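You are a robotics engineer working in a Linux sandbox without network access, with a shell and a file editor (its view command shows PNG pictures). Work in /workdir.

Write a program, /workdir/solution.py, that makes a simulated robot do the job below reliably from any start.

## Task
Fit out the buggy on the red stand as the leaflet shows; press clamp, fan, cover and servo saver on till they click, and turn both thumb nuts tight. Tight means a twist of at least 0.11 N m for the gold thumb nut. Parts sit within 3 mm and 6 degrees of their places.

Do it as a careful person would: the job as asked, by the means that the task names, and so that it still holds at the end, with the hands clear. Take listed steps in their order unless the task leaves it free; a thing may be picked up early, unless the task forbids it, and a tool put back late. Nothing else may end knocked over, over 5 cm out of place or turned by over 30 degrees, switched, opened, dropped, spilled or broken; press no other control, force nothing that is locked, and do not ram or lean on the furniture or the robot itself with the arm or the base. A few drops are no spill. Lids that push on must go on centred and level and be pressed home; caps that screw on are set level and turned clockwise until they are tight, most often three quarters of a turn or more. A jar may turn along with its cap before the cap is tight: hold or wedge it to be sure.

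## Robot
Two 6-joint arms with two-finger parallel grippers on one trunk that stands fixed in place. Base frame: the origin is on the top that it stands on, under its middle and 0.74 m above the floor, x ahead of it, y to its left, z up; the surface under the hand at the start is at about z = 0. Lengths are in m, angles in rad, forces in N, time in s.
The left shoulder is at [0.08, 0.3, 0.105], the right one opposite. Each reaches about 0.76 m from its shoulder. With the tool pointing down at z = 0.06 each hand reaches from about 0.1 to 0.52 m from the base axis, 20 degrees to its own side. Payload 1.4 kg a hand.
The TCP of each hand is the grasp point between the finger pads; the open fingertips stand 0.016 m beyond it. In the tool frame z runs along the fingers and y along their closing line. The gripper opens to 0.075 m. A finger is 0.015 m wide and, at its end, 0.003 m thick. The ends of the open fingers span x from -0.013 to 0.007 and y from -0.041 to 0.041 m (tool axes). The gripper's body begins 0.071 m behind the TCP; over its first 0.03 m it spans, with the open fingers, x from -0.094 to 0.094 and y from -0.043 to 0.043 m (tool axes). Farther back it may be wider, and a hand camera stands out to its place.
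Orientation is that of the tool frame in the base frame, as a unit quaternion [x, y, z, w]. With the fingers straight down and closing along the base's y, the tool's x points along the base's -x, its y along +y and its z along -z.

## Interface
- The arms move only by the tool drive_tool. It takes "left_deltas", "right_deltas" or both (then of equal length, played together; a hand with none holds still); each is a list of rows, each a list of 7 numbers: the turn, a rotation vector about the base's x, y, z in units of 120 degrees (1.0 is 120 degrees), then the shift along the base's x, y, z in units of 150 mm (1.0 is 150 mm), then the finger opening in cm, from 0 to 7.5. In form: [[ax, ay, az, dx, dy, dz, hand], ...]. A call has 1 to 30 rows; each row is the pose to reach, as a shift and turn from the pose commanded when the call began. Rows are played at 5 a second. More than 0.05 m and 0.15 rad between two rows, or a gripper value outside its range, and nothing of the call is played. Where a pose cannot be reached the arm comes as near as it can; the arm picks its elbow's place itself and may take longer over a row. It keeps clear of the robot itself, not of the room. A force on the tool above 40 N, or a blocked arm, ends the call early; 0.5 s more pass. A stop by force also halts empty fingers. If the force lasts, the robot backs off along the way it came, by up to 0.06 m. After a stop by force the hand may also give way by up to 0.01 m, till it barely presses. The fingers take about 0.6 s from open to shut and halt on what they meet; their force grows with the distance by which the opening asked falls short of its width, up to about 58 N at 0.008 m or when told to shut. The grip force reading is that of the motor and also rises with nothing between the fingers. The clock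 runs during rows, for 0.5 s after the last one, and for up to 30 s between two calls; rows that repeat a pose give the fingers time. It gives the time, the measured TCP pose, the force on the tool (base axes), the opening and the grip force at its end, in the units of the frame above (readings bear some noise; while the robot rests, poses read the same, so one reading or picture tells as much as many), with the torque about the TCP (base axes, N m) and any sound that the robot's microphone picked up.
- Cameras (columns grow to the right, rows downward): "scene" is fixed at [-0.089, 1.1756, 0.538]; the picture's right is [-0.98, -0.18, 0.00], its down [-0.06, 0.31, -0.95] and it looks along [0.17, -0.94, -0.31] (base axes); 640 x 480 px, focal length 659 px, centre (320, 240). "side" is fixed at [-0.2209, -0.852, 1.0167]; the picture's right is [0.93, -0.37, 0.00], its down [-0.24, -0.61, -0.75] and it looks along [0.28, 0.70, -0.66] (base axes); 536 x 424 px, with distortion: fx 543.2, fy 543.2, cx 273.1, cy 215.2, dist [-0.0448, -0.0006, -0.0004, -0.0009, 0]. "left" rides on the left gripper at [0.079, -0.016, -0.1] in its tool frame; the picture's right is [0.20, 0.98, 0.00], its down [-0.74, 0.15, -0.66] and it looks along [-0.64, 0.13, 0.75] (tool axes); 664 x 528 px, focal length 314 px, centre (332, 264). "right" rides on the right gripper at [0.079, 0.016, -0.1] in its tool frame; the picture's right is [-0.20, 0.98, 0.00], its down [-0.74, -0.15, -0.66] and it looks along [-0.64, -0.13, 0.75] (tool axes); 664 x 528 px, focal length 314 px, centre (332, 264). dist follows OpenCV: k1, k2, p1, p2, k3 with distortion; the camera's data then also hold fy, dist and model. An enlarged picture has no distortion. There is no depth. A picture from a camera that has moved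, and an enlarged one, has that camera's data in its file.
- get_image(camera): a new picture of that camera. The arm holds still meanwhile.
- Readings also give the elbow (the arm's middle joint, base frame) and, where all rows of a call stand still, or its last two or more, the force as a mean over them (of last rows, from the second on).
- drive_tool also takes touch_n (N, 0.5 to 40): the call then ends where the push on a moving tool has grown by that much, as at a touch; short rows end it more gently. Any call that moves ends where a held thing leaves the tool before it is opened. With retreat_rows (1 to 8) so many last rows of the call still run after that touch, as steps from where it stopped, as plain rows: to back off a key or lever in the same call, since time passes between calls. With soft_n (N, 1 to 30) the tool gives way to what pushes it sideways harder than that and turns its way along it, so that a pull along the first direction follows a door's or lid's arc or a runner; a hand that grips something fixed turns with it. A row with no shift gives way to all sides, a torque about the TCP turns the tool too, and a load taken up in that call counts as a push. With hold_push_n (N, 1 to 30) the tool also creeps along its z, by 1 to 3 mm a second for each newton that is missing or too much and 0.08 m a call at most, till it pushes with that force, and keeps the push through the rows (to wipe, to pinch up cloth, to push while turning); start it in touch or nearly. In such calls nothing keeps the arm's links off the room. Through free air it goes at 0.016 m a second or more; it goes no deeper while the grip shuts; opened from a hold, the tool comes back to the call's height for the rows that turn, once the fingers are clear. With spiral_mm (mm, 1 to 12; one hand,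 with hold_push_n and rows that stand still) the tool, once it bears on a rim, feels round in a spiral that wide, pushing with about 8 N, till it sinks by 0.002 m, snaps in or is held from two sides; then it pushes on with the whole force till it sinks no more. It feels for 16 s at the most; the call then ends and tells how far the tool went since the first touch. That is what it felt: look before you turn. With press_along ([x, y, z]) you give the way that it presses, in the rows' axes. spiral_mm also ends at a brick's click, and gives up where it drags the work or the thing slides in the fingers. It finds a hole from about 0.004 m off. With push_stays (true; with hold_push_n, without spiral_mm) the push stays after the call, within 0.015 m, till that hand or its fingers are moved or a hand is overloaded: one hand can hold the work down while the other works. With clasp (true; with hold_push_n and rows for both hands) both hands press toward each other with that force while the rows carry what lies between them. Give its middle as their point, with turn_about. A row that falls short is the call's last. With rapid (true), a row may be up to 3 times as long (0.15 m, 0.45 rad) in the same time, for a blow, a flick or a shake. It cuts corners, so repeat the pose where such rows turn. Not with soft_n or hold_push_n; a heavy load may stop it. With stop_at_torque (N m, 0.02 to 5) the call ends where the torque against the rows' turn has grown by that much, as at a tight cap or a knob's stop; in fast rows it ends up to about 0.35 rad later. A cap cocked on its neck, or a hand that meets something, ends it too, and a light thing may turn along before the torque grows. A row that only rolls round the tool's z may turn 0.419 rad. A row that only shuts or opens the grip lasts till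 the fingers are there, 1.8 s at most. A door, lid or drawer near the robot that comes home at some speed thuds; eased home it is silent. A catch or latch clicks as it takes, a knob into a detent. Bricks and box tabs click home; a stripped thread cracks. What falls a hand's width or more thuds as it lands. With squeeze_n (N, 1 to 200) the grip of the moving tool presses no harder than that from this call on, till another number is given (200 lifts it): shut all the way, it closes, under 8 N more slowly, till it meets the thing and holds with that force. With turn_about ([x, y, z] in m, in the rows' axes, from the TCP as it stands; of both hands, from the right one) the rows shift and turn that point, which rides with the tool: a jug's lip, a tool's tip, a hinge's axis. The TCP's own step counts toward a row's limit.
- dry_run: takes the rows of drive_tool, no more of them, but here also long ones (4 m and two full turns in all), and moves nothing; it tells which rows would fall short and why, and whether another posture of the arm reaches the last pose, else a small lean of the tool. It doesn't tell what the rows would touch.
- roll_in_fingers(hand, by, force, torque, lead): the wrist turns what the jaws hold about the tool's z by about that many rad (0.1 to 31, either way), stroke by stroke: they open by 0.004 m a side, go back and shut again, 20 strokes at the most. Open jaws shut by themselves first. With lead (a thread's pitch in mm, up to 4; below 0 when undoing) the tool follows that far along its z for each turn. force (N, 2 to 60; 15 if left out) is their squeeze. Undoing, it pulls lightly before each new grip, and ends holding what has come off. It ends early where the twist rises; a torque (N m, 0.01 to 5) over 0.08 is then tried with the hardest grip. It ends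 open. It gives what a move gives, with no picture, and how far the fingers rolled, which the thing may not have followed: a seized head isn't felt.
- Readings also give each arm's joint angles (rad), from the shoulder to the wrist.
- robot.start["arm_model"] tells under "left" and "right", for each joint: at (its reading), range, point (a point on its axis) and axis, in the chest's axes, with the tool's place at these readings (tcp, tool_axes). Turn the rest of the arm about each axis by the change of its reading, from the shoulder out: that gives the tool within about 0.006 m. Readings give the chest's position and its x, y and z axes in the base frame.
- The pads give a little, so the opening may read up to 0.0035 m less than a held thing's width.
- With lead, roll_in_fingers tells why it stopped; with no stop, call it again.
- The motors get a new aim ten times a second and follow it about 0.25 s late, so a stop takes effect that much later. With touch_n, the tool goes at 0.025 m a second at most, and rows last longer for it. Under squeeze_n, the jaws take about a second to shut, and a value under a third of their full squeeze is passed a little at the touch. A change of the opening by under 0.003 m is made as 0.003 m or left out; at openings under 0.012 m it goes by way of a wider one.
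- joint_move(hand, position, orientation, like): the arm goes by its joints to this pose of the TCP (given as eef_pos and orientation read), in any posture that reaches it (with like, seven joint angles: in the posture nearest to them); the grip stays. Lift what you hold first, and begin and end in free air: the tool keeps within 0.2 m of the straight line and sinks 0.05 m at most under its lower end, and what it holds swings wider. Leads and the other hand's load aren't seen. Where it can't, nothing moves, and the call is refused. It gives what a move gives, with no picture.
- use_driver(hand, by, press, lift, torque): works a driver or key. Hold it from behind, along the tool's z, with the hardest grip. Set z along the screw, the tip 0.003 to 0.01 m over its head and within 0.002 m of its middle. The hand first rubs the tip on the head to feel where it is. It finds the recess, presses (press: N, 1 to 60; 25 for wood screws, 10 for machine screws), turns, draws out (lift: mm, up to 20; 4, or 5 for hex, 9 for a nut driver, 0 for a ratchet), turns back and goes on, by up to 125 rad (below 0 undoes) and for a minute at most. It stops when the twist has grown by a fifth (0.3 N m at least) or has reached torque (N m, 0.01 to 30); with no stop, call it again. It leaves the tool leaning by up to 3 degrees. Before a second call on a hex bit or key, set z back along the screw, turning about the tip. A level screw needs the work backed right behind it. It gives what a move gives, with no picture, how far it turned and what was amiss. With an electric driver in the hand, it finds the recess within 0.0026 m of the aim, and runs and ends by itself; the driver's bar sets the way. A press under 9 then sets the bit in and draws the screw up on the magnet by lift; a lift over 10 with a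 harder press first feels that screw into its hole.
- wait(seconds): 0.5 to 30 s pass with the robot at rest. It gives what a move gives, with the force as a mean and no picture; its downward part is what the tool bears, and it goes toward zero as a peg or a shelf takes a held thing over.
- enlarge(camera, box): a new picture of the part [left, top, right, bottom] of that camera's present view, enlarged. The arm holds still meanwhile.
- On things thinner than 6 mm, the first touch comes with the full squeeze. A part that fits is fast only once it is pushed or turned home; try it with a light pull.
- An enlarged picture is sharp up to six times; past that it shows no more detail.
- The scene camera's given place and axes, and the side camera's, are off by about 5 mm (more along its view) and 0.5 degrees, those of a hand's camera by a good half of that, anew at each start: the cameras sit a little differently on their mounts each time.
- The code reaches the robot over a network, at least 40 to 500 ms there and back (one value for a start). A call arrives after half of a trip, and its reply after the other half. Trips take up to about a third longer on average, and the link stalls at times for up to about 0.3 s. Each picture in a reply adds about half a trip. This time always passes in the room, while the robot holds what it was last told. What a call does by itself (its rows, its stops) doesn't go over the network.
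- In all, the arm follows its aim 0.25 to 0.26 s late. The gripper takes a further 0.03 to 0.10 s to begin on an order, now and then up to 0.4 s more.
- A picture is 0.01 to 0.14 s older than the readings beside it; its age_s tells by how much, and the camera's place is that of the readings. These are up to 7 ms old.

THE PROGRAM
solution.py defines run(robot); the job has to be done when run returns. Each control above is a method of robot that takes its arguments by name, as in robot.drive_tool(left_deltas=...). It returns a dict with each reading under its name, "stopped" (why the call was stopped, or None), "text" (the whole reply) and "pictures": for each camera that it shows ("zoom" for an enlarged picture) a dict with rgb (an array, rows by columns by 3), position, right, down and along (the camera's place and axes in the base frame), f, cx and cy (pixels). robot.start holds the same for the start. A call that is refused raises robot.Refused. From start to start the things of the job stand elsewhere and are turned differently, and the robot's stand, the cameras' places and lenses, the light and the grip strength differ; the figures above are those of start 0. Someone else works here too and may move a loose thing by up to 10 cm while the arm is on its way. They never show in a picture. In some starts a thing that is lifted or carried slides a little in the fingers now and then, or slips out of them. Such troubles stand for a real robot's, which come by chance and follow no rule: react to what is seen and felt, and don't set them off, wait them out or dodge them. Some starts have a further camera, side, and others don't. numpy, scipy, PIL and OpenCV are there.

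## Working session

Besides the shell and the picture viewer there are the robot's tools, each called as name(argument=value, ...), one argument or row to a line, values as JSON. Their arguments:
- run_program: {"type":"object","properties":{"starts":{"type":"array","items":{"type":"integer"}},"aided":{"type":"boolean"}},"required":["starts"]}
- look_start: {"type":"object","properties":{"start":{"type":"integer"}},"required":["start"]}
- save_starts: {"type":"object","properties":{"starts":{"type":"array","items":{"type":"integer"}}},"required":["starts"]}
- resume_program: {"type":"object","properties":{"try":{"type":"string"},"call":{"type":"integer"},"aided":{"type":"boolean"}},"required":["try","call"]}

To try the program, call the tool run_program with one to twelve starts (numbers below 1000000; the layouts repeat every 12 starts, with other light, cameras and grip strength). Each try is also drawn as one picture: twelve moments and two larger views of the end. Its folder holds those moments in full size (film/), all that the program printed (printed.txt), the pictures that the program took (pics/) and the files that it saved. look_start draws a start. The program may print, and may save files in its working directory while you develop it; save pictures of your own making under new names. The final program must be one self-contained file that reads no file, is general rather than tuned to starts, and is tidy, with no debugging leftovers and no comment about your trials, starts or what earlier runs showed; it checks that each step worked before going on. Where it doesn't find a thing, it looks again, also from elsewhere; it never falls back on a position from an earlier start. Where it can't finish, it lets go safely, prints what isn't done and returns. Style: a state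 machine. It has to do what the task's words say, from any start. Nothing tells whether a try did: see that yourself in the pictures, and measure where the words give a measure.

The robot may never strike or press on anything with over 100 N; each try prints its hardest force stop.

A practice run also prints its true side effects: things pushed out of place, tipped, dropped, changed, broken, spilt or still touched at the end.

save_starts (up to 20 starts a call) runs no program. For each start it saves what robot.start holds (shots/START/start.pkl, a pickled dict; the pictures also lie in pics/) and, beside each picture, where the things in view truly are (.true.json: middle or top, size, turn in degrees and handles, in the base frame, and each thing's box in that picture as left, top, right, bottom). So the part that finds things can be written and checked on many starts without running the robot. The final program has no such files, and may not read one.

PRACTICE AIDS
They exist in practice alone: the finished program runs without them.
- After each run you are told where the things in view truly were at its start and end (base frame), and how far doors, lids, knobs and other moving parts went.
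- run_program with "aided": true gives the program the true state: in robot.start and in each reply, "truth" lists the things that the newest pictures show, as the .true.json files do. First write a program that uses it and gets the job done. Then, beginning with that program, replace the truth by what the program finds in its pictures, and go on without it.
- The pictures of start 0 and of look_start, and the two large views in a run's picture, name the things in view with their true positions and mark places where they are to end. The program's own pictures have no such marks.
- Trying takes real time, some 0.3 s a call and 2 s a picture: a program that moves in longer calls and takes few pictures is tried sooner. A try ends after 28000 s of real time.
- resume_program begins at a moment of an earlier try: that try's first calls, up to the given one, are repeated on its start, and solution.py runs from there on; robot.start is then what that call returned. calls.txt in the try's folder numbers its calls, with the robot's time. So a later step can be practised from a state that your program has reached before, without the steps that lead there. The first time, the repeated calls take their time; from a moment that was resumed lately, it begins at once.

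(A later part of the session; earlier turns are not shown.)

```bash
cd /workdir; cat src/s9_handling.py src/s11_job.py
```

```text
from s8_sighting import *  # DEV
from devtruth import versus, nut_truth  # DEV

# ----------------------------------------------------------------------------------------------------------------------
# Handwork
# ----------------------------------------------------------------------------------------------------------------------
NUT_TWIST = 0.13     # N m; the stop goes by what the twist has beyond the joints' friction
NUT_SQUEEZE = 40     # N; with this grip the fingers slip on the knurl before the thread can strip


class Lost(Trouble):
    """A part is not where it was believed to be."""


class Hand:
    """What an arm does with parts."""

    def __init__(self, bench, arm):
        self.bench, self.arm = bench, arm

    @property
    def where(self):
        """The pose of the part in the hand."""
        return self.arm.tool() @ self.arm.held

    def go(self, tool, gap=None):
        self.bench.travel(self.arm, self.arm.solve(tool)[0], gap)

    def carry(self, poses, step=0.012, force=None, point=None):
        """Leads the part through some poses; at the last one it bears with a force on a point given in its own frame."""
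        point = apply(poses[-1], np.zeros(3) if point is None else point)
        self.arm.glide([where @ inv(self.arm.held) for where in poses], step, None, force, point)

    def hover(self, where, tolerance=0.0006):
        self.carry([where])
        self.arm.settle(where @ inv(self.arm.held), tolerance)

    # Taking and leaving

    def take(self, part, hold):
        arm, kind = self.arm, part.kind
        self.go(shifted(hold.tool, hold.open_way[-1]), hold.gap)
        part.where = hold.where
        sight = arm.look([zoom_on(arm, corners_round(kind, part.where))])
        fit = fit_part(self.bench, sight, part, [0.006, 0.006, 0.001, 0.006, 0.006, 0.1], 0.05)
        if fit.score < 0.3:
            raise Lost(f'the {kind.name} is not where it was')
        part.where = sight.camera @ fit.where
        versus(part, part.where)  # DEV
        tool = part.where @ hold.grasp
        near = shifted(tool, unit(hold.open_way[0]) * min(0.01, norm(hold.open_way[0])))
        arm.glide([shifted(tool, offset) for offset in hold.open_way[::-1]] + [near])
        arm.settle(near, 0.001, 2)
        arm.glide([tool], 0.003)
        arm.settle(tool, 0.001, 2)
        miss = (inv(tool) @ arm.tool())[:3, 3]
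        arm.set_grip(0)
        note('grip', miss * 1000, arm.gap * 1000, hold.width * 1000, arm.reading('gripper_force'), arm.reading('force'))  # DEV
        if abs(arm.gap + 0.0007 - hold.width) > 0.003:
            self.leave(hold.gap, hold.open_way)
            raise Lost(f'the fingers did not close on the {kind.name} as they should')
        arm.load, arm.held = part, shifted(inv(hold.grasp), -miss * (1, 0, 1))
        tool = arm.tool()
        arm.glide([shifted(tool, offset) for offset in hold.loaded_way], 0.008)
        note('lifted', arm.gap * 1000, arm.reading('force'), (arm.tool() - tool)[:3, 3] * 1000 - hold.loaded_way[-1] * 1000)  # DEV

    def check_load(self, sight=None):
        arm = self.arm
        fit = fit_load(self.bench, sight or arm.look([zoom_on(arm, corners_round(arm.load.kind, self.where))]))
        if fit.score > 0.4:
            arm.held = arm.mount @ fit.where

    def leave(self, gap, way):
        """Opens the fingers and draws the hand back."""
        arm = self.arm
        arm.load = None
        arm.glide([arm.tool()])
        arm.set_grip(gap)
        tool = arm.tool()
        arm.glide([shifted(tool, offset) for offset in way], 0.008)

    def land(self, where, beyond=0.004):
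        """Lowers the part to a pose and some way beyond; tells how far above that pose it comes to rest."""
        self.hover(shifted(where, Z * 0.003))
        self.carry([shifted(where, -Z * beyond)], 0.0015)
        return (self.where - where)[2, 3]

    def put_down(self, hold):
        arm, part = self.arm, self.arm.load
        self.go(shifted(hold.tool, hold.loaded_way[-1]))
        self.check_load()
        self.carry([shifted(hold.where, offset) for offset in hold.loaded_way[::-1]])
        height = self.land(hold.where)
        part.where = resting(part.kind, self.where)
        note('put down', height * 1000, arm.reading('force'))  # DEV
        self.leave(hold.gap, hold.open_way)

    # Seating

    def sight_seat(self, seat):
        """Looks at the part in the hand and at its seat; gives the seat as the arm has it."""
        arm, kind = self.arm, self.arm.load.kind
        sight = arm.look([None, zoom_on(arm, np.vstack([corners_round(kind, where) for where in (seat, self.where)]))])
        self.check_load(sight)
        world = fit_buggy(self.bench, sight)
        if world is None:
            raise Trouble('the buggy is not where it was')
        arm.load.where = sight.tool @ arm.held
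        versus(arm.load, arm.load.where)  # DEV
        for base in self.bench.parts:
            if base.kind.name == kind.base:
                fit = fit_part(self.bench, sight, base, [0.0005, 0.0005, 0.0003, 0.005, 0.005, 0.015])
                base.where = sight.camera @ fit.where if fit.score > 0.5 else base.where
                versus(base, base.where)  # DEV
                seat = base.where @ inv(base.seat) @ seat
        return world @ seat

    def approach(self, hold):
        """Brings the part over its seat; gives the seat as the arm has it."""
        kind = self.arm.load.kind
        self.go(shifted(hold.tool, hold.loaded_way[-1]))
        self.check_load()
        self.carry([shifted(hold.where, offset) for offset in hold.loaded_way[:0:-1] + [Z * (kind.entry + 0.007)]])
        seat = self.sight_seat(hold.where)
        self.hover(shifted(seat, Z * (kind.entry + 0.004)), 0.001)
        return seat

    def seat(self, hold):
        """Puts the part in its place and makes it fast; the fingers stay on it."""
        kind = self.arm.load.kind
        way_in = {MOTOR: self.lay_in, CLAMP: self.clip_on, SAVER: self.slip_on, STRAP: self.strap_on, NUT: self.slip_on}
        seat = self.approach(hold)
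        for _ in range(3):
            clicks = self.arm.link.clicks
            if way_in.get(kind, self.slide_in)(seat) and (kind.button is None or self.press(clicks)) or not self.comes_off():
                return
            self.carry([shifted(self.where, Z * 0.003), shifted(seat, Z * (kind.entry + 0.007))], 0.004)
            seat = self.sight_seat(hold.where)
        raise Trouble(f'the {kind.name} does not go into its place')

    def lay_in(self, seat):
        height = self.land(shifted(seat, Z * MOTOR.rim), MOTOR.rim - MOTOR.drop + 0.001) + MOTOR.rim
        note('laid', *self.off(seat))  # DEV
        return height < MOTOR.drop + 0.003

    def clip_on(self, seat):
        height = self.land(shifted(seat, Z * CLAMP.rim), 0.006)
        note('laid', *self.off(seat))  # DEV
        return height < 0.003

    def slip_on(self, seat):
        """Taps the part on its studs, each time where its holes are the most likely to meet them, till it sinks."""
        kind = self.arm.load.kind
        guesses = np.random.default_rng(0).normal(size=(400, 3)) * (0.0013, 0.0013, 0.004 * (kind is STRAP))
        chances, bias = np.ones(len(guesses)), np.zeros(3)

        def nearness(a, b):
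            return np.exp(-(norm((a - b) * (1, 1, 0.08 * (kind is STRAP))) / 0.0011) ** 2)

        for _ in range(14):
            aim = guesses[(nearness(guesses[:, None], guesses) @ chances).argmax()] - bias
            rim = seat @ flat(*aim[:2], kind.rim, aim[2])
            above = shifted(rim, Z * 0.003)
            self.carry([shifted(self.where, Z * max(0, (above - self.where)[2, 3])), above, rim], 0.0015)
            here = inv(seat) @ self.where
            self.carry([seat @ flat(*here[:2, 3], kind.rim - 0.001, yaw_of(here))] * 2, 0.002, -Z * 3.5)
            here = inv(seat) @ self.where
            tried = np.r_[here[:2, 3], yaw_of(here)]
            note('hop', (aim + bias) * 1000, *self.off(seat))  # DEV
            if here[2, 3] < kind.rim - 0.001:
                self.carry([seat @ flat(*tried[:2], max(kind.rim - 0.005, 0), tried[2])] * 2, 0.002, -Z * 4)
                note('sunk', *self.off(seat))  # DEV
                if (self.where - seat)[2, 3] < max(kind.rim - 0.0032, 0.0015):
                    return True
            chances *= 1 - 0.75 * nearness(guesses, tried)
            bias += 0.35 * (tried - aim - bias)
        return False

    def strap_on(self, seat):
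        if not self.slip_on(seat):
            return False
        here = inv(seat) @ self.where
        self.carry([seat @ flat(*here[:2, 3], 0, yaw_of(here))], 0.0015, -Z * 4)
        note('down', *self.off(seat))  # DEV
        return (self.where - seat)[2, 3] < 0.003

    def off(self, seat):  # DEV
        return np.r_[(self.where - seat)[:3, 3] * 1000, turn_of((self.where @ inv(seat))[:3, :3]) / DEG], self.arm.reading('force')  # DEV

    def slide_in(self, seat):
        """Sets the part on the rim of its tray, dips one corner into it, slides that home and brings the rest down."""
        kind, over = self.arm.load.kind, self.arm.load.kind.corner[0] < 0
        way = np.r_[np.sign(inv(seat)[:2, :3] @ self.arm.tool()[:3, 0] + 0.01 * np.array([1, -1])), 0]
        low = np.r_[kind.corner, 0] * way
        onward = seat[:3, :3] @ way
        start = shifted(seat, Z * kind.rim - onward * 0.0024)
        rim = self.land(start)
        note('rim', *self.off(seat))  # DEV
        angles = np.clip(0.003 / (2 * np.abs(kind.corner)), 2.5 * DEG, 6 * DEG) * np.sign(low[:2])
        dip = pose(turn([-angles[1], angles[0], 0]))
        self.carry([shifted(start, Z * rim) @ dip], 0.003, -Z * 3, low)
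        note('dip', *self.off(seat))  # DEV
        home = shifted(seat, onward * 0.0007 + Z * rim)
        self.carry([shifted(home, Z * kind.rim) @ dip], 0.001, onward * 1.8 - Z * 2, low)
        note('slid', *self.off(seat))  # DEV
        self.carry([shifted(home, Z * (kind.rim - 0.002)), home], 0.002, onward * 1.8 - Z * 4)
        note('level', *self.off(seat))  # DEV
        self.carry([shifted(seat, Z * rim)], 0.001, -Z * 4)
        note('down', *self.off(seat))  # DEV
        return kind.button is not None or (self.where - seat)[2, 3] - rim < 0.4 * kind.rim

    def press(self, clicks):
        """Pushes the part straight down, harder and harder; tells whether it has clicked."""
        where, button, link = self.where, self.arm.load.kind.button, self.arm.link
        for force in range(9, 50, 6):
            if link.clicks > clicks or self.arm.reading('force')[2] > 31:
                break
            self.carry([where] * 2, 0.001, -Z * force, button * (1, 1, 0))
            note('press', force, *self.off(where))  # DEV
        self.carry([where] * 2, 0.001)
        return link.clicks > clicks

    def comes_off(self):
        """Tries the part with a pull that is too light to lift the buggy."""
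        where = self.where
        self.carry([shifted(where, Z * 0.005)], 0.002)
        note('pull', *self.off(where))  # DEV
        if (self.where - where)[2, 3] > 0.002:
            return True
        self.carry([where], 0.002)
        return False

    # Tightening

    def tighten(self, arc):
        """Turns a nut stroke by stroke, till the twist has ended two strokes on end."""
        arm, stops = self.arm, 0
        self.go(shifted(arc[0], Z * 0.035), NUT_GAP)
        world = fit_buggy(self.bench, arm.look([None, FAR_HALF]))
        arc = arc if world is None else world @ arc
        arm.glide([arc[0]], 0.008)
        for stroke in range(450 // len(arc)):
            arm.settle(arc[0], 0.001, 2)
            starting = stroke * len(arc) < 50
            arm.set_grip(0, 12 if starting else NUT_SQUEEZE)
            if abs(arm.gap - 0.019) > 0.003:
                raise Lost('the thumb nut is not on its stud')
            stops = stops + 1 if self.meets_twist(arc, 2 * starting) else 0
            reached = apart(arc, arm.tool())[1].argmin()
            note('stroke', stroke, stops, reached, arm.reading('wrist_torque'), nut_truth(arc))  # DEV
            arm.set_grip(NUT_GAP)
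            if stops == 2:
                break
            arm.follow(arm.solve(arc[reached::-1])[0])
        arm.glide([shifted(arm.tool(), Z * 0.04)], 0.008)
        return stops == 2

    def meets_twist(self, arc, push):
        way = self.arm.solve(arc[1:])[0]
        try:
            self.arm.follow(way, push=self.arm.bearing(way[len(way) // 2], -Z * push), stop_at_torque=NUT_TWIST)
        except Stopped as stop:
            if 'torque' not in str(stop):
                raise
            return True
        return False
from s10_finder import *  # DEV

# ----------------------------------------------------------------------------------------------------------------------
# The job, as a state machine: each state is a method that returns the next one
# ----------------------------------------------------------------------------------------------------------------------
STEPS = [(kind, seat) for kind in KIT for seat in kind.seats]
MOST_SETBACKS = 8


class Job:
    def __init__(self, link):
        self.bench = Bench({hand: Arm(link, hand) for hand in HANDS})
        self.step, self.setbacks = 0, 0
        self.part, self.hand, self.holds = None, None, None

    def run(self, state=None):
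        state = state or self.locate
        while state:
            try:
                state = self.entering(state)  # DEV
                state = state and state()
            except Trouble as trouble:
                note('TROUBLE', trouble)  # DEV
                self.setbacks += 1
                state = self.recover if self.setbacks <= MOST_SETBACKS else self.give_up

    def entering(self, state):  # DEV
        return state  # DEV

    def options(self, where, seated=False):
        return [Options(self.bench.planned_space(arm, self.part), self.part.kind, where, seated)
                for arm in self.bench.arms.values()]

    def choose(self):
        if self.step == len(STEPS):
            return self.finish
        kind, seat = STEPS[self.step]
        loose = [part for part in self.bench.parts if part.kind is kind and part.seat is None]
        if not loose:
            return self.search
        self.part = loose[0]
        move = next_move(self.bench, self.part, self.options(self.part.where), self.options(seat, True))
        if move is None:
            raise Trouble(f'there is no way to take the {kind.name}')
        *self.holds, self.direct = move
        first, last = self.holds  # DEV
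        note('MOVE', kind.name, first.arm.hand, first.cost, np.arccos(min(1, -first.tool[2, 2])) / DEG, '>', last.cost, np.arccos(min(1, -last.tool[2, 2])) / DEG, self.direct or last.where[:2, 3] * 1000, 'tip', apply(first.grasp, TIP) * 1000, 'w', first.width * 1000)  # DEV
        self.hand = Hand(self.bench, self.holds[0].arm)
        return self.take

    def take(self):
        self.hand.take(self.part, self.holds[0])
        return self.seat if self.direct else self.stage

    def stage(self):
        self.hand.put_down(self.holds[1])
        return self.choose

    def seat(self):
        self.hand.seat(self.holds[1])
        return self.release

    def release(self):
        hold = self.holds[1]
        self.part.where = hold.where
        self.hand.leave(hold.gap, hold.open_way)
        return self.tighten if self.part.kind is NUT else self.check

    def tighten(self):
        arcs = {arm: turning_arc(self.bench.planned_space(arm, self.part), self.part.where) for arm in self.bench.arms.values()}
        arm = max(arcs, key=lambda arm: len(arcs[arm]) + 8 * (arm is self.hand.arm))
        self.hand = Hand(self.bench, arm)
        if len(arcs[arm]) < 5 or not self.hand.tighten(arcs[arm]):
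            raise Trouble('the thumb nut does not get tight')
        return self.check

    def check(self):
        arm, part = self.hand.arm, self.part
        sight = arm.look([None, zoom_on(arm, corners_round(part.kind, part.where, 0.02))])
        fit_buggy(self.bench, sight)
        fit = fit_part(self.bench, sight, part, [0.002] * 3 + [0.03] * 3)
        part.seat, part.where = part.where, sight.camera @ fit.where
        versus(part, part.where)  # DEV
        self.step, self.setbacks = self.step + 1, 0
        return self.choose

    def recover(self):
        arm = self.hand.arm
        if arm.load and arm.gap > self.holds[0].width - 0.004:
            self.hand.carry([shifted(self.hand.where, Z * 0.03)])
            return self.seat if self.direct else self.stage
        arm.load = None
        arm.glide([shifted(arm.tool(), Z * 0.02)])
        self.bench.parts.remove(self.part)
        return self.search

    def give_up(self):
        return None

    def finish(self):
        return None
```

```bash
cd /workdir; cat src/s10_finder.py dev/r.py src/devlog.py src/devtruth.py
```

```text
from s9_handling import *  # DEV
from devtruth import judge  # DEV

# ----------------------------------------------------------------------------------------------------------------------
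# The table: how high unknown things may stand on it
# ----------------------------------------------------------------------------------------------------------------------
CELL = 0.008


class Table:
    def __init__(self, base):
        """Till the table is seen, all ahead of the arms' feet counts as piled up, and more so towards the back."""
        grid = np.stack(np.meshgrid(np.arange(-0.16, 0.8, CELL), np.arange(-0.85, 0.9, CELL), 0, indexing='ij'), -1)[:, :, 0]
        ahead = grid[..., 0]
        self.base, self.corner, self.cells = base, grid[0, 0], apply(base, grid)
        self.heights = np.where(ahead > 0.14, np.clip(0.12 + 2.2 * (ahead - 0.47), 0.12, 0.5), 0)
        self.bare = np.zeros(ahead.shape, bool)
        reach = np.min([norm((grid - arm_base(hand))[..., :2]) for hand in HANDS], 0)
        self.within_reach = self.cells[(ahead > -0.05) & (reach < 0.62)]

    def clutter(self):
        solid = np.where(self.heights < 0.025, ndimage.grey_opening(self.heights, (3, 3)), self.heights)
        return Relief(self.corner, CELL, solid), self.base

    def lower(self, cells, heights):
        self.heights[cells] = np.minimum(self.heights[cells], heights)
        vars(self).pop('clutter', None)

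    def carve(self, record):
        """Nothing stands where the line of sight to bare wood passes."""
        wood = cv2.erode(np.uint8(record.colours & colour_bit('wood') > 0), np.ones((5, 5)))
        _, labels, sizes, _ = cv2.connectedComponentsWithStats(wood)
        wood = (sizes[labels, cv2.CC_STAT_AREA] > 1200) & (labels > 0)
        seen, up = np.float32(apply(inv(record.camera), self.cells)), np.float32(record.camera[2, :3])
        self.bare |= record.pick(wood, record.project(seen), False)
        cells, levels = self.heights > 0, np.arange(0, record.camera[2, 3], CELL, dtype=np.float32)
        free = record.pick(wood, record.project(seen[cells, None] + levels[:, None] * up), False)
        self.lower(cells, np.where(free, levels, np.inf).min(1))

    def trim(self):
        """Nothing stands beyond the table's edges."""
        ends = [np.nonzero(self.bare.sum(axis) > 5)[0][[0, -1]] for axis in (1, 0)]
        beyond = np.ones_like(self.bare)
        beyond[tuple(slice(first + 2, last - 1) for first, last in ends)] = False
        self.lower(beyond, 0)

    def account_for(self, shape, where, margin):
        """A known thing is no clutter."""
        local = apply(inv(where), self.cells + Z * apply(where, shape.middle)[2])
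        cells = norm(np.maximum(np.maximum(shape.low - local, local - shape.high), 0)) < margin
        self.bare |= cells
        self.lower(cells, 0)

    def openness(self, points):
        """How far the bare table reaches round some points."""
        index = (apply(inv(self.base), points) - self.corner)[:, :2].T / CELL
        return ndimage.map_coordinates(ndimage.distance_transform_edt(ndimage.binary_closing(self.bare)), index, order=1) * CELL


# ----------------------------------------------------------------------------------------------------------------------
# Finding the buggy and the parts
# ----------------------------------------------------------------------------------------------------------------------
SMALL_LENS = Lens(LENS[2] / 3, LENS[:2] / 3, np.int32(LENS[:2] / 1.5))
KIT_RANGE = 0.46


@functools.cache
def buggy_marks():
    """Points of each of the buggy's telling colours that show from above."""
    points, normals, colours = BUGGY.surface(10 * MM)
    eye, random = 10 * Z, np.random.default_rng(0)
    shown = (normals[:, 2] > 0.7) & (BUGGY.cast(eye, unit(points - eye))[0] > norm(points - eye) - 0.001)
    return {name: np.float32(random.choice(points[shown & (colours == COLOUR_NAMES.index(name))], 30))
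            for name in ('blue', 'stand', 'black', 'plate')}


def buggy_guess(record, cells, random):
    """The pose on the table at which a picture shows all the buggy's colours best, after its score."""
    gaps = {name: cv2.distanceTransform(np.uint8(record.colours & colour_bit(name) == 0), cv2.DIST_L2, 3).clip(0, 999)
            for name in buggy_marks()}
    places = np.c_[random.choice(cells, 40000)[:, :2], random.uniform(0, 2 * np.pi, 40000)]
    for leeway in (0.05, 0.035, 0.02, 0.012, 0.012):
        local, scores = np.float32(inv(record.camera) @ flat(places[:, 0], places[:, 1], 0, places[:, 2])), 1
        for name, marks in buggy_marks().items():
            nearness = np.where(record.colours > 0, np.exp(-(gaps[name] / (leeway * record.f)) ** 2), 0.3)
            scores = scores * record.pick(nearness, record.project(apply(local, marks)), 0.3).mean(1)
        best = places[np.argsort(-scores)[:150]]
        places = (best[:, None] + random.normal(size=(150, 40, 3)) * leeway * np.array([0.25, 0.25, 2.5])).reshape(-1, 3)
    return scores.max(), flat(*best[0, :2], 0, best[0, 2])


def find_buggy(bench):
    """Looks down on one stretch of the table after another; gives an arm that has seen the buggy, and the buggy's pose."""
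    for (ahead, aside), arm in itertools.product(((0.3, 0.15), (0.3, 0.35), (0.3, 0), (0.42, 0.2), (0.2, 0.5)), bench.arms.values()):
        target = np.array([ahead, aside * SIDE[arm.hand], 0])
        patch = bench.table.within_reach[norm(bench.table.within_reach - target) < 0.2][::7]
        _, able, q = best_view(bench, [arm], patch, np.ones(len(patch)), [0.34, 0.38], [60, 70, 80], 0.05)
        if able:
            bench.travel(arm, q, OPEN)
            sight = arm.look()
            record = Record(sight.views[0], sight.camera, bench.screens(sight.camera, sight.views[0], arm, sight.q))
            score, where = buggy_guess(record, bench.table.within_reach, bench.random)
            note('buggy guess', arm.hand, score, where[:2, 3] * 1000, yaw_of(where) / DEG)  # DEV
            if score > 0.14:
                return arm, where
    raise Trouble('the buggy is not to be seen')


@functools.cache
def patterns(kind):
    return [Pattern(kind.shape, rest, kind.turns) for rest in kind.rests[:2]]


def clearness(camera, lens, screened, points):
    """How well points show in a picture, from 0 to 1."""
    seen = apply(inv(camera), points)
    steepness = (camera[2, 3] - points[:, 2]) / norm(seen)
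    return (1 - lens.pick(screened, lens.project(seen), 1)) * np.clip(2.4 - 4 * norm(seen), 0, 1) * (0.6 + 0.4 * steepness)


def best_view(bench, arms, points, worth, distances, elevations, margin=0.03):
    """The arm and the posture from which the most of some points show, and the worth of those that do."""
    targets, choices = bench.random.choice(points, 200, p=worth / worth.sum()), [(0, 0, None, None)]
    for arm in arms:
        for q in free_views(bench, arm, targets, distances, elevations, margin, 60):
            camera = arm.tool(q) @ arm.mount
            gain = worth @ clearness(camera, SMALL_LENS, bench.screens(camera, SMALL_LENS, arm, q), points)
            choices.append((gain / (4 + joint_span(q - arm.q)), gain, arm, q))
    return max(choices, key=lambda choice: choice[0])[1:]


class Finder:
    """Looks over the table for the parts that are not accounted for."""

    def __init__(self, bench):
        self.bench, cells = bench, bench.table.within_reach
        self.cells = cells[(norm(cells) < KIT_RANGE) & (BUGGY.distance(cells) > 0.005)]
        self.forget()

    def forget(self, near=None):
        """Begins anew, as things have moved; they are looked for first near a given point."""
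        self.records, self.inspected, self.looks = [], [], np.zeros(len(self.cells))
        self.interest = np.ones(len(self.cells)) if near is None else 0.3 + 8 * np.exp(-(norm(self.cells - near * (1, 1, 0)) / 0.12) ** 2)

    def missing(self):
        return [kind for kind in KIT if sum(part.kind is kind for part in self.bench.parts) < len(kind.seats)]

    def record(self, sight, view):
        screened = self.bench.screens(sight.camera, view, sight.arm, sight.q)
        return Record(view, sight.camera, cv2.dilate(screened, np.ones((5, 5))))

    def keep(self, sight):
        record = self.record(sight, sight.views[0])
        self.records.append(record)
        self.looks += clearness(record.camera, record, np.uint8(record.colours == 0), self.cells + Z * 0.006)
        self.bench.table.carve(record)

    def visit(self, arm, q, detail=None):
        self.bench.travel(arm, q, OPEN)
        sight = arm.look([None] if detail is None else [None, zoom_on(arm, detail)])
        fit_buggy(self.bench, sight)
        self.keep(sight)
        return sight

    def explore(self, least, arms=None):
        """Takes the view that shows the most of what has been seen the least; tells whether there was one worth taking."""
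        worth = self.interest * np.maximum(1 - self.looks / 1.8, 0) ** 2
        worth *= np.where((np.abs(self.cells[:, :2]) < BUGGY.high[:2] + 0.02).all(1), 5, 1)
        if not worth.any():
            return False
        gain, arm, q = best_view(self.bench, arms or self.bench.arms.values(), self.cells[worth > 0] + Z * 0.006, worth[worth > 0],
                                 [0.2, 0.26, 0.33, 0.42], [15, 22, 30, 45, 60, 75, 88])
        note('explore', gain, worth.sum())  # DEV
        if gain > least:
            self.visit(arm, q)
        return gain > least

    def guesses(self):
        """Where the missing parts seem to lie, the clearest first: score, kind and pose."""
        found = [(score, kind, where) for kind in self.missing() for pattern in patterns(kind)
                 for score, where in pattern.best(pattern.likely(self.cells, self.records), self.records, 4)]
        return sorted(found, key=lambda guess: -guess[0])

    def follow_up(self, least):
        """Has a close look at each guess that is clear enough, and adds the parts that it finds there to the bench."""
        for score, kind, where in self.guesses():
            middle = apply(where, kind.shape.middle)
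            again = sum(norm(middle - spot) < 0.02 and score < old + 0.1 for spot, old in self.inspected)
            if score > least and kind in self.missing() and not again:
                if distance_to([part.thing for part in self.bench.parts], middle[None])[0] > 0.004:
                    self.inspected.append((middle, score))
                    note('guess', kind.name, score, middle[:2] * 1000)  # DEV
                    self.inspect(kind, where)

    def inspect(self, kind, where):
        """Looks closely at a spot where a part may lie, and adds what lies there to the bench."""
        points = apply(where, skin(kind))[::5]
        distances = np.array([0.15, 0.19, 0.24]) + kind.shape.radius / 2
        _, arm, q = best_view(self.bench, self.bench.arms.values(), points, np.ones(len(points)), distances, [15, 25, 35, 50, 65])
        if arm:
            sight = self.visit(arm, q, corners_round(kind, where, 0.025))
            part = self.identify(sight, apply(where, kind.shape.middle), 0.012 + kind.shape.radius / 6)
            if part:
                self.bench.parts.append(part)
                self.bench.table.account_for(*part.thing, 0.012 + 0.5 * part.kind.shape.high[2])

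    def identify(self, sight, middle, leeway):
        """The missing part that a close view shows near a point, if there is one."""
        records = [self.record(sight, sight.views[-1])]
        near = self.cells[norm(self.cells - middle * (1, 1, 0)) < leeway]
        guesses = sorted([(score, kind, where) for kind in self.missing() for pattern in patterns(kind)
                          for score, where in pattern.best(near, records, 1)], key=lambda guess: -guess[0])
        best = 0, None
        for score, kind, where in guesses[:6]:
            if score > max(0.2, 0.6 * guesses[0][0]):
                part = Part(kind, where)
                fit = fit_part(self.bench, sight, part, [0.004, 0.004, 0.001, 0.006, 0.006, 0.15])
                part.where = resting(kind, sight.camera @ fit.where)
                judge(part, score, fit)  # DEV
                best = max(best, (np.sqrt(score) * fit.score * min(1, fit.points / 60), part), key=lambda choice: choice[0])
        note('identified', best[0], best[1] and best[1].kind.name)  # DEV
        return best[1] if best[0] > 0.3 else None
"""experiment runner: logging link, checkpoints, aided survey"""
import sys,os,pickle,time,copyreg,glob,traceback
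sys.path[:0]=['/workdir/src','/workdir/dev']
import devlog
from s10_finder import *
from devtruth import *
from f1 import BB
from x import true_parts
np.set_printoptions(precision=4,suppress=True,linewidth=170)
def kind_named(n): return next(k for k in KIT if k.name==n)
copyreg.pickle(Kind,lambda k:(kind_named,(k.name,)))
def start_no(): return int(os.getcwd().split('start')[-1])
def nolink(): return None
class LogLink(Link):
    def __init__(s,robot,n=0):
        super().__init__(robot);s.start=start_no();s.log=[None]*n;s.seen={};s.truth=None;s.chassis=BB(start_no());s.take(robot.start)
        devlog.LINK=s;devlog.F=open('out.txt','w');devlog.T0=time.time()
    def __reduce__(s): return nolink,()
    def take(s,r):
        if r.get('truth'):
            s.truth=r['truth']
            for t in s.truth:
                if kind_of(t): s.seen[t['name'],tuple(t['centre']) if 'gold' in t['name'] else 0]=t
                if t['name']=='buggy chassis': s.chassis=flat(*t['centre'][:2],0,(t['yaw']+90)*DEG)@flat(0,-.009)
    def call(s,name,**k):
        t=time.time();r=super().call(name,**k);s.take(r)
        s.log.append(dict(n=len(s.log)+1,name=name,args=k,r={a:b for a,b in r.items() if a!='pictures'},dt=time.time()-t))
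        if r.get('heard') or r.get('stopped'): note('   HEARD',r.get('heard'),r.get('stopped'))
        if 'out of reach' in r['text']: note('   REACH',r['text'].split('as far as the arm can')[1].split('\n')[0])
        return r
    def save(s): pickle.dump(s.log,open('log.pkl','wb'))
def checkpoint(L,state,tag=''):
    L.call('wait',seconds=.5);pickle.dump(state,open(f'ck{len(L.log)}.pkl','wb'));note('CHECKPOINT',tag)
def restore(robot,path):
    n=int(path.split('ck')[-1]);L=LogLink(robot,n);b=pickle.load(open(glob.glob('/workdir/runs/'+path.replace('/','_*/')+'.pkl')[0],'rb'))
    for a in getattr(b,'bench',b).arms.values(): a.link=L
    return L,b
def fresh(robot,hands=HANDS):
    L=LogLink(robot);A={h:Arm(L,h) for h in HANDS};b=Bench(A)
    for a in A.values(): a.origin=inv(BB(start_no()))
    for h in hands: calibrate(b,A[h])
    b.parts=sorted([Part(k,w) for k,w in true_parts(list(L.seen.values()),start_no())],key=lambda p:KIT.index(p.kind))
    note([p.kind.name for p in b.parts]);return L,b
def opts(b,p,where,seated=False): return [Options(b.planned_space(a,p),p.kind,where,seated) for a in b.arms.values()]
def lean(h): return round(np.degrees(np.arccos(min(1,-h.tool[2,2]))))
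def fetch(b,p,seat):
    """takes the part up, by way of staging; gives the hand and the hold at the seat"""
    for n in range(5):
        first,last,direct=next_move(b,p,opts(b,p,p.where),opts(b,p,seat,True))
        note('MOVE',p.kind.name,first.arm.hand,first.cost,lean(first),'>',last.cost,lean(last),direct or last.where[:2,3]*1000,'tip',apply(first.grasp,TIP)*1000,'w',first.width*1000)
        h=Hand(b,first.arm);h.take(p,first)
        if direct: return h,last
        h.put_down(last)
def part(b,kind): return next(p for p in b.parts if p.kind is kind and p.seat is None)
def done(h,hold):
    p=h.arm.load;p.where=p.seat=flat(*p.kind.seats[np.argmin([norm((s-hold.where)[:3,3]) for s in p.kind.seats])][:3,3],yaw_of(hold.where));h.leave(hold.gap,hold.open_way)
    s=h.arm.look([None,zoom_on(h.arm,corners_round(p.kind,p.where,.02))]);fit_buggy(h.bench,s)
    f=fit_part(h.bench,s,p,[.002]*3+[.03]*3);versus(p,s.camera@f.where)
from s11_job import *
class Aided(Job):
    stop=None;marks=('choose','seat')
    def entering(s,state):
        n=state.__name__
        if s.stop and s.stop(s,n): checkpoint(devlog.LINK,(s.__dict__,n),f'{n} {s.step}');return None
        if n in s.marks and not getattr(s,'resumed',0): checkpoint(devlog.LINK,(s.__dict__,n),f'{n} {s.step}')
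        s.resumed=0;return state
    def locate(s):
        for a in s.bench.arms.values(): a.origin=inv(BB(start_no()))
        for a in s.bench.arms.values(): calibrate(s.bench,a)
        return s.search
    def search(s):
        L=devlog.LINK;b=s.bench
        if b.parts:
            a=s.hand.arm;a.look([None]);T=L.truth
        else: T=list(L.seen.values())
        for k,w in true_parts(T,start_no()):
            if sum(p.kind is k for p in b.parts)<len(k.seats) and all(p.kind is not k or norm(p.middle-w[:3,3])>.015 for p in b.parts): b.parts.append(Part(k,w));note('found',k.name,w[:3,3]*1000)
        if not any(p.kind is STEPS[s.step][0] for p in b.parts): return None
        return s.choose
def go_on(robot,path=None,stop=None,cls=Aided,step=None):
    """runs the job from a checkpoint ('013/ck45') or from the start"""
    if path:
        n=int(path.split('ck')[-1]);L=LogLink(robot,n);D=pickle.load(open(glob.glob('/workdir/runs/'+path.replace('/','_*/')+'.pkl')[0],'rb'))
        if isinstance(D,Bench): job=cls.__new__(cls);job.bench=D;job.step=job.setbacks=0;name='choose'
        else: job=cls.__new__(cls);job.__dict__.update(D[0] if isinstance(D[0],dict) else D[0].__dict__);name=D[1]
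        for a in job.bench.arms.values(): a.link=L
        job.resumed=1
        if step is not None: job.step=step
    else: L=LogLink(robot);job=cls(L);name='locate'
    cls.stop=staticmethod(stop) if stop else None
    try: job.run(getattr(job,name))
    except Exception: traceback.print_exc(file=devlog.F)
    finally: L.save()
    return job
"""development log: note() goes to out.txt in the run's folder, show() saves a fit"""
import numpy as np, time, sys
F=None;LINK=None;T0=time.time();PICS=True
def fmt(v):
    if isinstance(v,np.ndarray) and v.ndim==0: v=v.item()
    if isinstance(v,np.ndarray): return '['+' '.join(fmt(x) for x in v)+']'
    if isinstance(v,(float,np.floating)): return f'{v:.2f}'.rstrip('0').rstrip('.') if abs(v)<3 else f'{v:.1f}'
    return str(v)
def count(): return len(LINK.log) if LINK else 0
def note(*a):
    if F: print(count(),f'{time.time()-T0:.0f}s',*map(fmt,a),file=F,flush=True)
def show(fit,tag=''):
    if F and F is not sys.stdout and PICS and fit.matches:
        import cv2
        from t2 import drawfit,bright
        v=fit.matches[-1][0].view
        cv2.imwrite(f'fit{count():04d}{tag.replace(" ","_")}.jpg',drawfit(bright(v.rgb),fit,v),[1,80])
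"""truth from aided runs, for the development log only"""
from s7_grasps import *
import devlog
KEY={'silver':MOTOR,'clamp':CLAMP,'orange':CONTROLLER,'fan':FAN,'purple':RECEIVER,'clear':COVER,'banded':SERVO,'saver':SAVER,'pack':PACK,'strap':STRAP,'gold':NUT}
MID={MOTOR:(4.6,0,18),CLAMP:(0,0,17),CONTROLLER:(0,0,11.5),FAN:(0,0,5.5),RECEIVER:(0,0,8),COVER:(0,0,9.5),SERVO:(0,0,21),SAVER:(0,8.5,6),PACK:(0,0,12),STRAP:(0,0,7),NUT:(0,0,6)}
def kind_of(t): return next((v for n,v in KEY.items() if n in t['name']),None) if 'size' in t else None
def versus(part,where):
    """believed middle minus true middle, in the chassis' frame"""
    L=devlog.LINK
    if not L or not getattr(L,'truth',None): return
    m=apply(where,np.array(MID[part.kind])*MM);O=inv(L.chassis)
    c=[(apply(O,t['centre']),t) for t in L.truth if kind_of(t) is part.kind]
    if c:
        p,t=min(c,key=lambda x:norm(x[0]-m));yaw=t['yaw']+(0 if part.kind is MOTOR else 90)-yaw_of(L.chassis)/DEG
        note('   truth',part.kind.name,'at',p*1000,'yaw',wrap(yaw,360.),'tilt',t.get('tilt'),'| error',(m-p)*1000,wrap(yaw_of(where)/DEG-yaw,360/part.kind.turns))
def nut_truth(arc):
    L=devlog.LINK
    if not L or not getattr(L,'truth',None): return ''
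    c=[(apply(inv(L.chassis),t['centre']),t) for t in L.truth if kind_of(t) is NUT]
    if not c: return ''
    p,t=min(c,key=lambda x:norm(x[0]-arc[0][:3,3]));return f"truth {(p*1000).round()} yaw {t['yaw']} tilt {t.get('tilt')}"
def judge(part,score,fit):
    """a candidate against all the truth seen so far"""
    L=devlog.LINK
    if not L or not getattr(L,'seen',None): return note('   cand',part.kind.name,score,fit.score,fit.points)
    from x import true_parts
    T=[w for k,w in true_parts(list(L.seen.values()),L.start) if k is part.kind];s='FALSE'
    for w in T:
        d=apply(part.where,part.kind.shape.middle)-apply(w,part.kind.shape.middle);a=min(apart(part.where@v,w)[1] for v in part.kind.alike)/DEG
        if norm(d)<.02: s=('TRUE' if a<12 or part.kind is NUT else 'TURNED')+' '+devlog.fmt(d[:2]*1000)+' %.0f'%a
    note('   cand',part.kind.name.replace(' ','_'),score,fit.score,fit.points,s)
```

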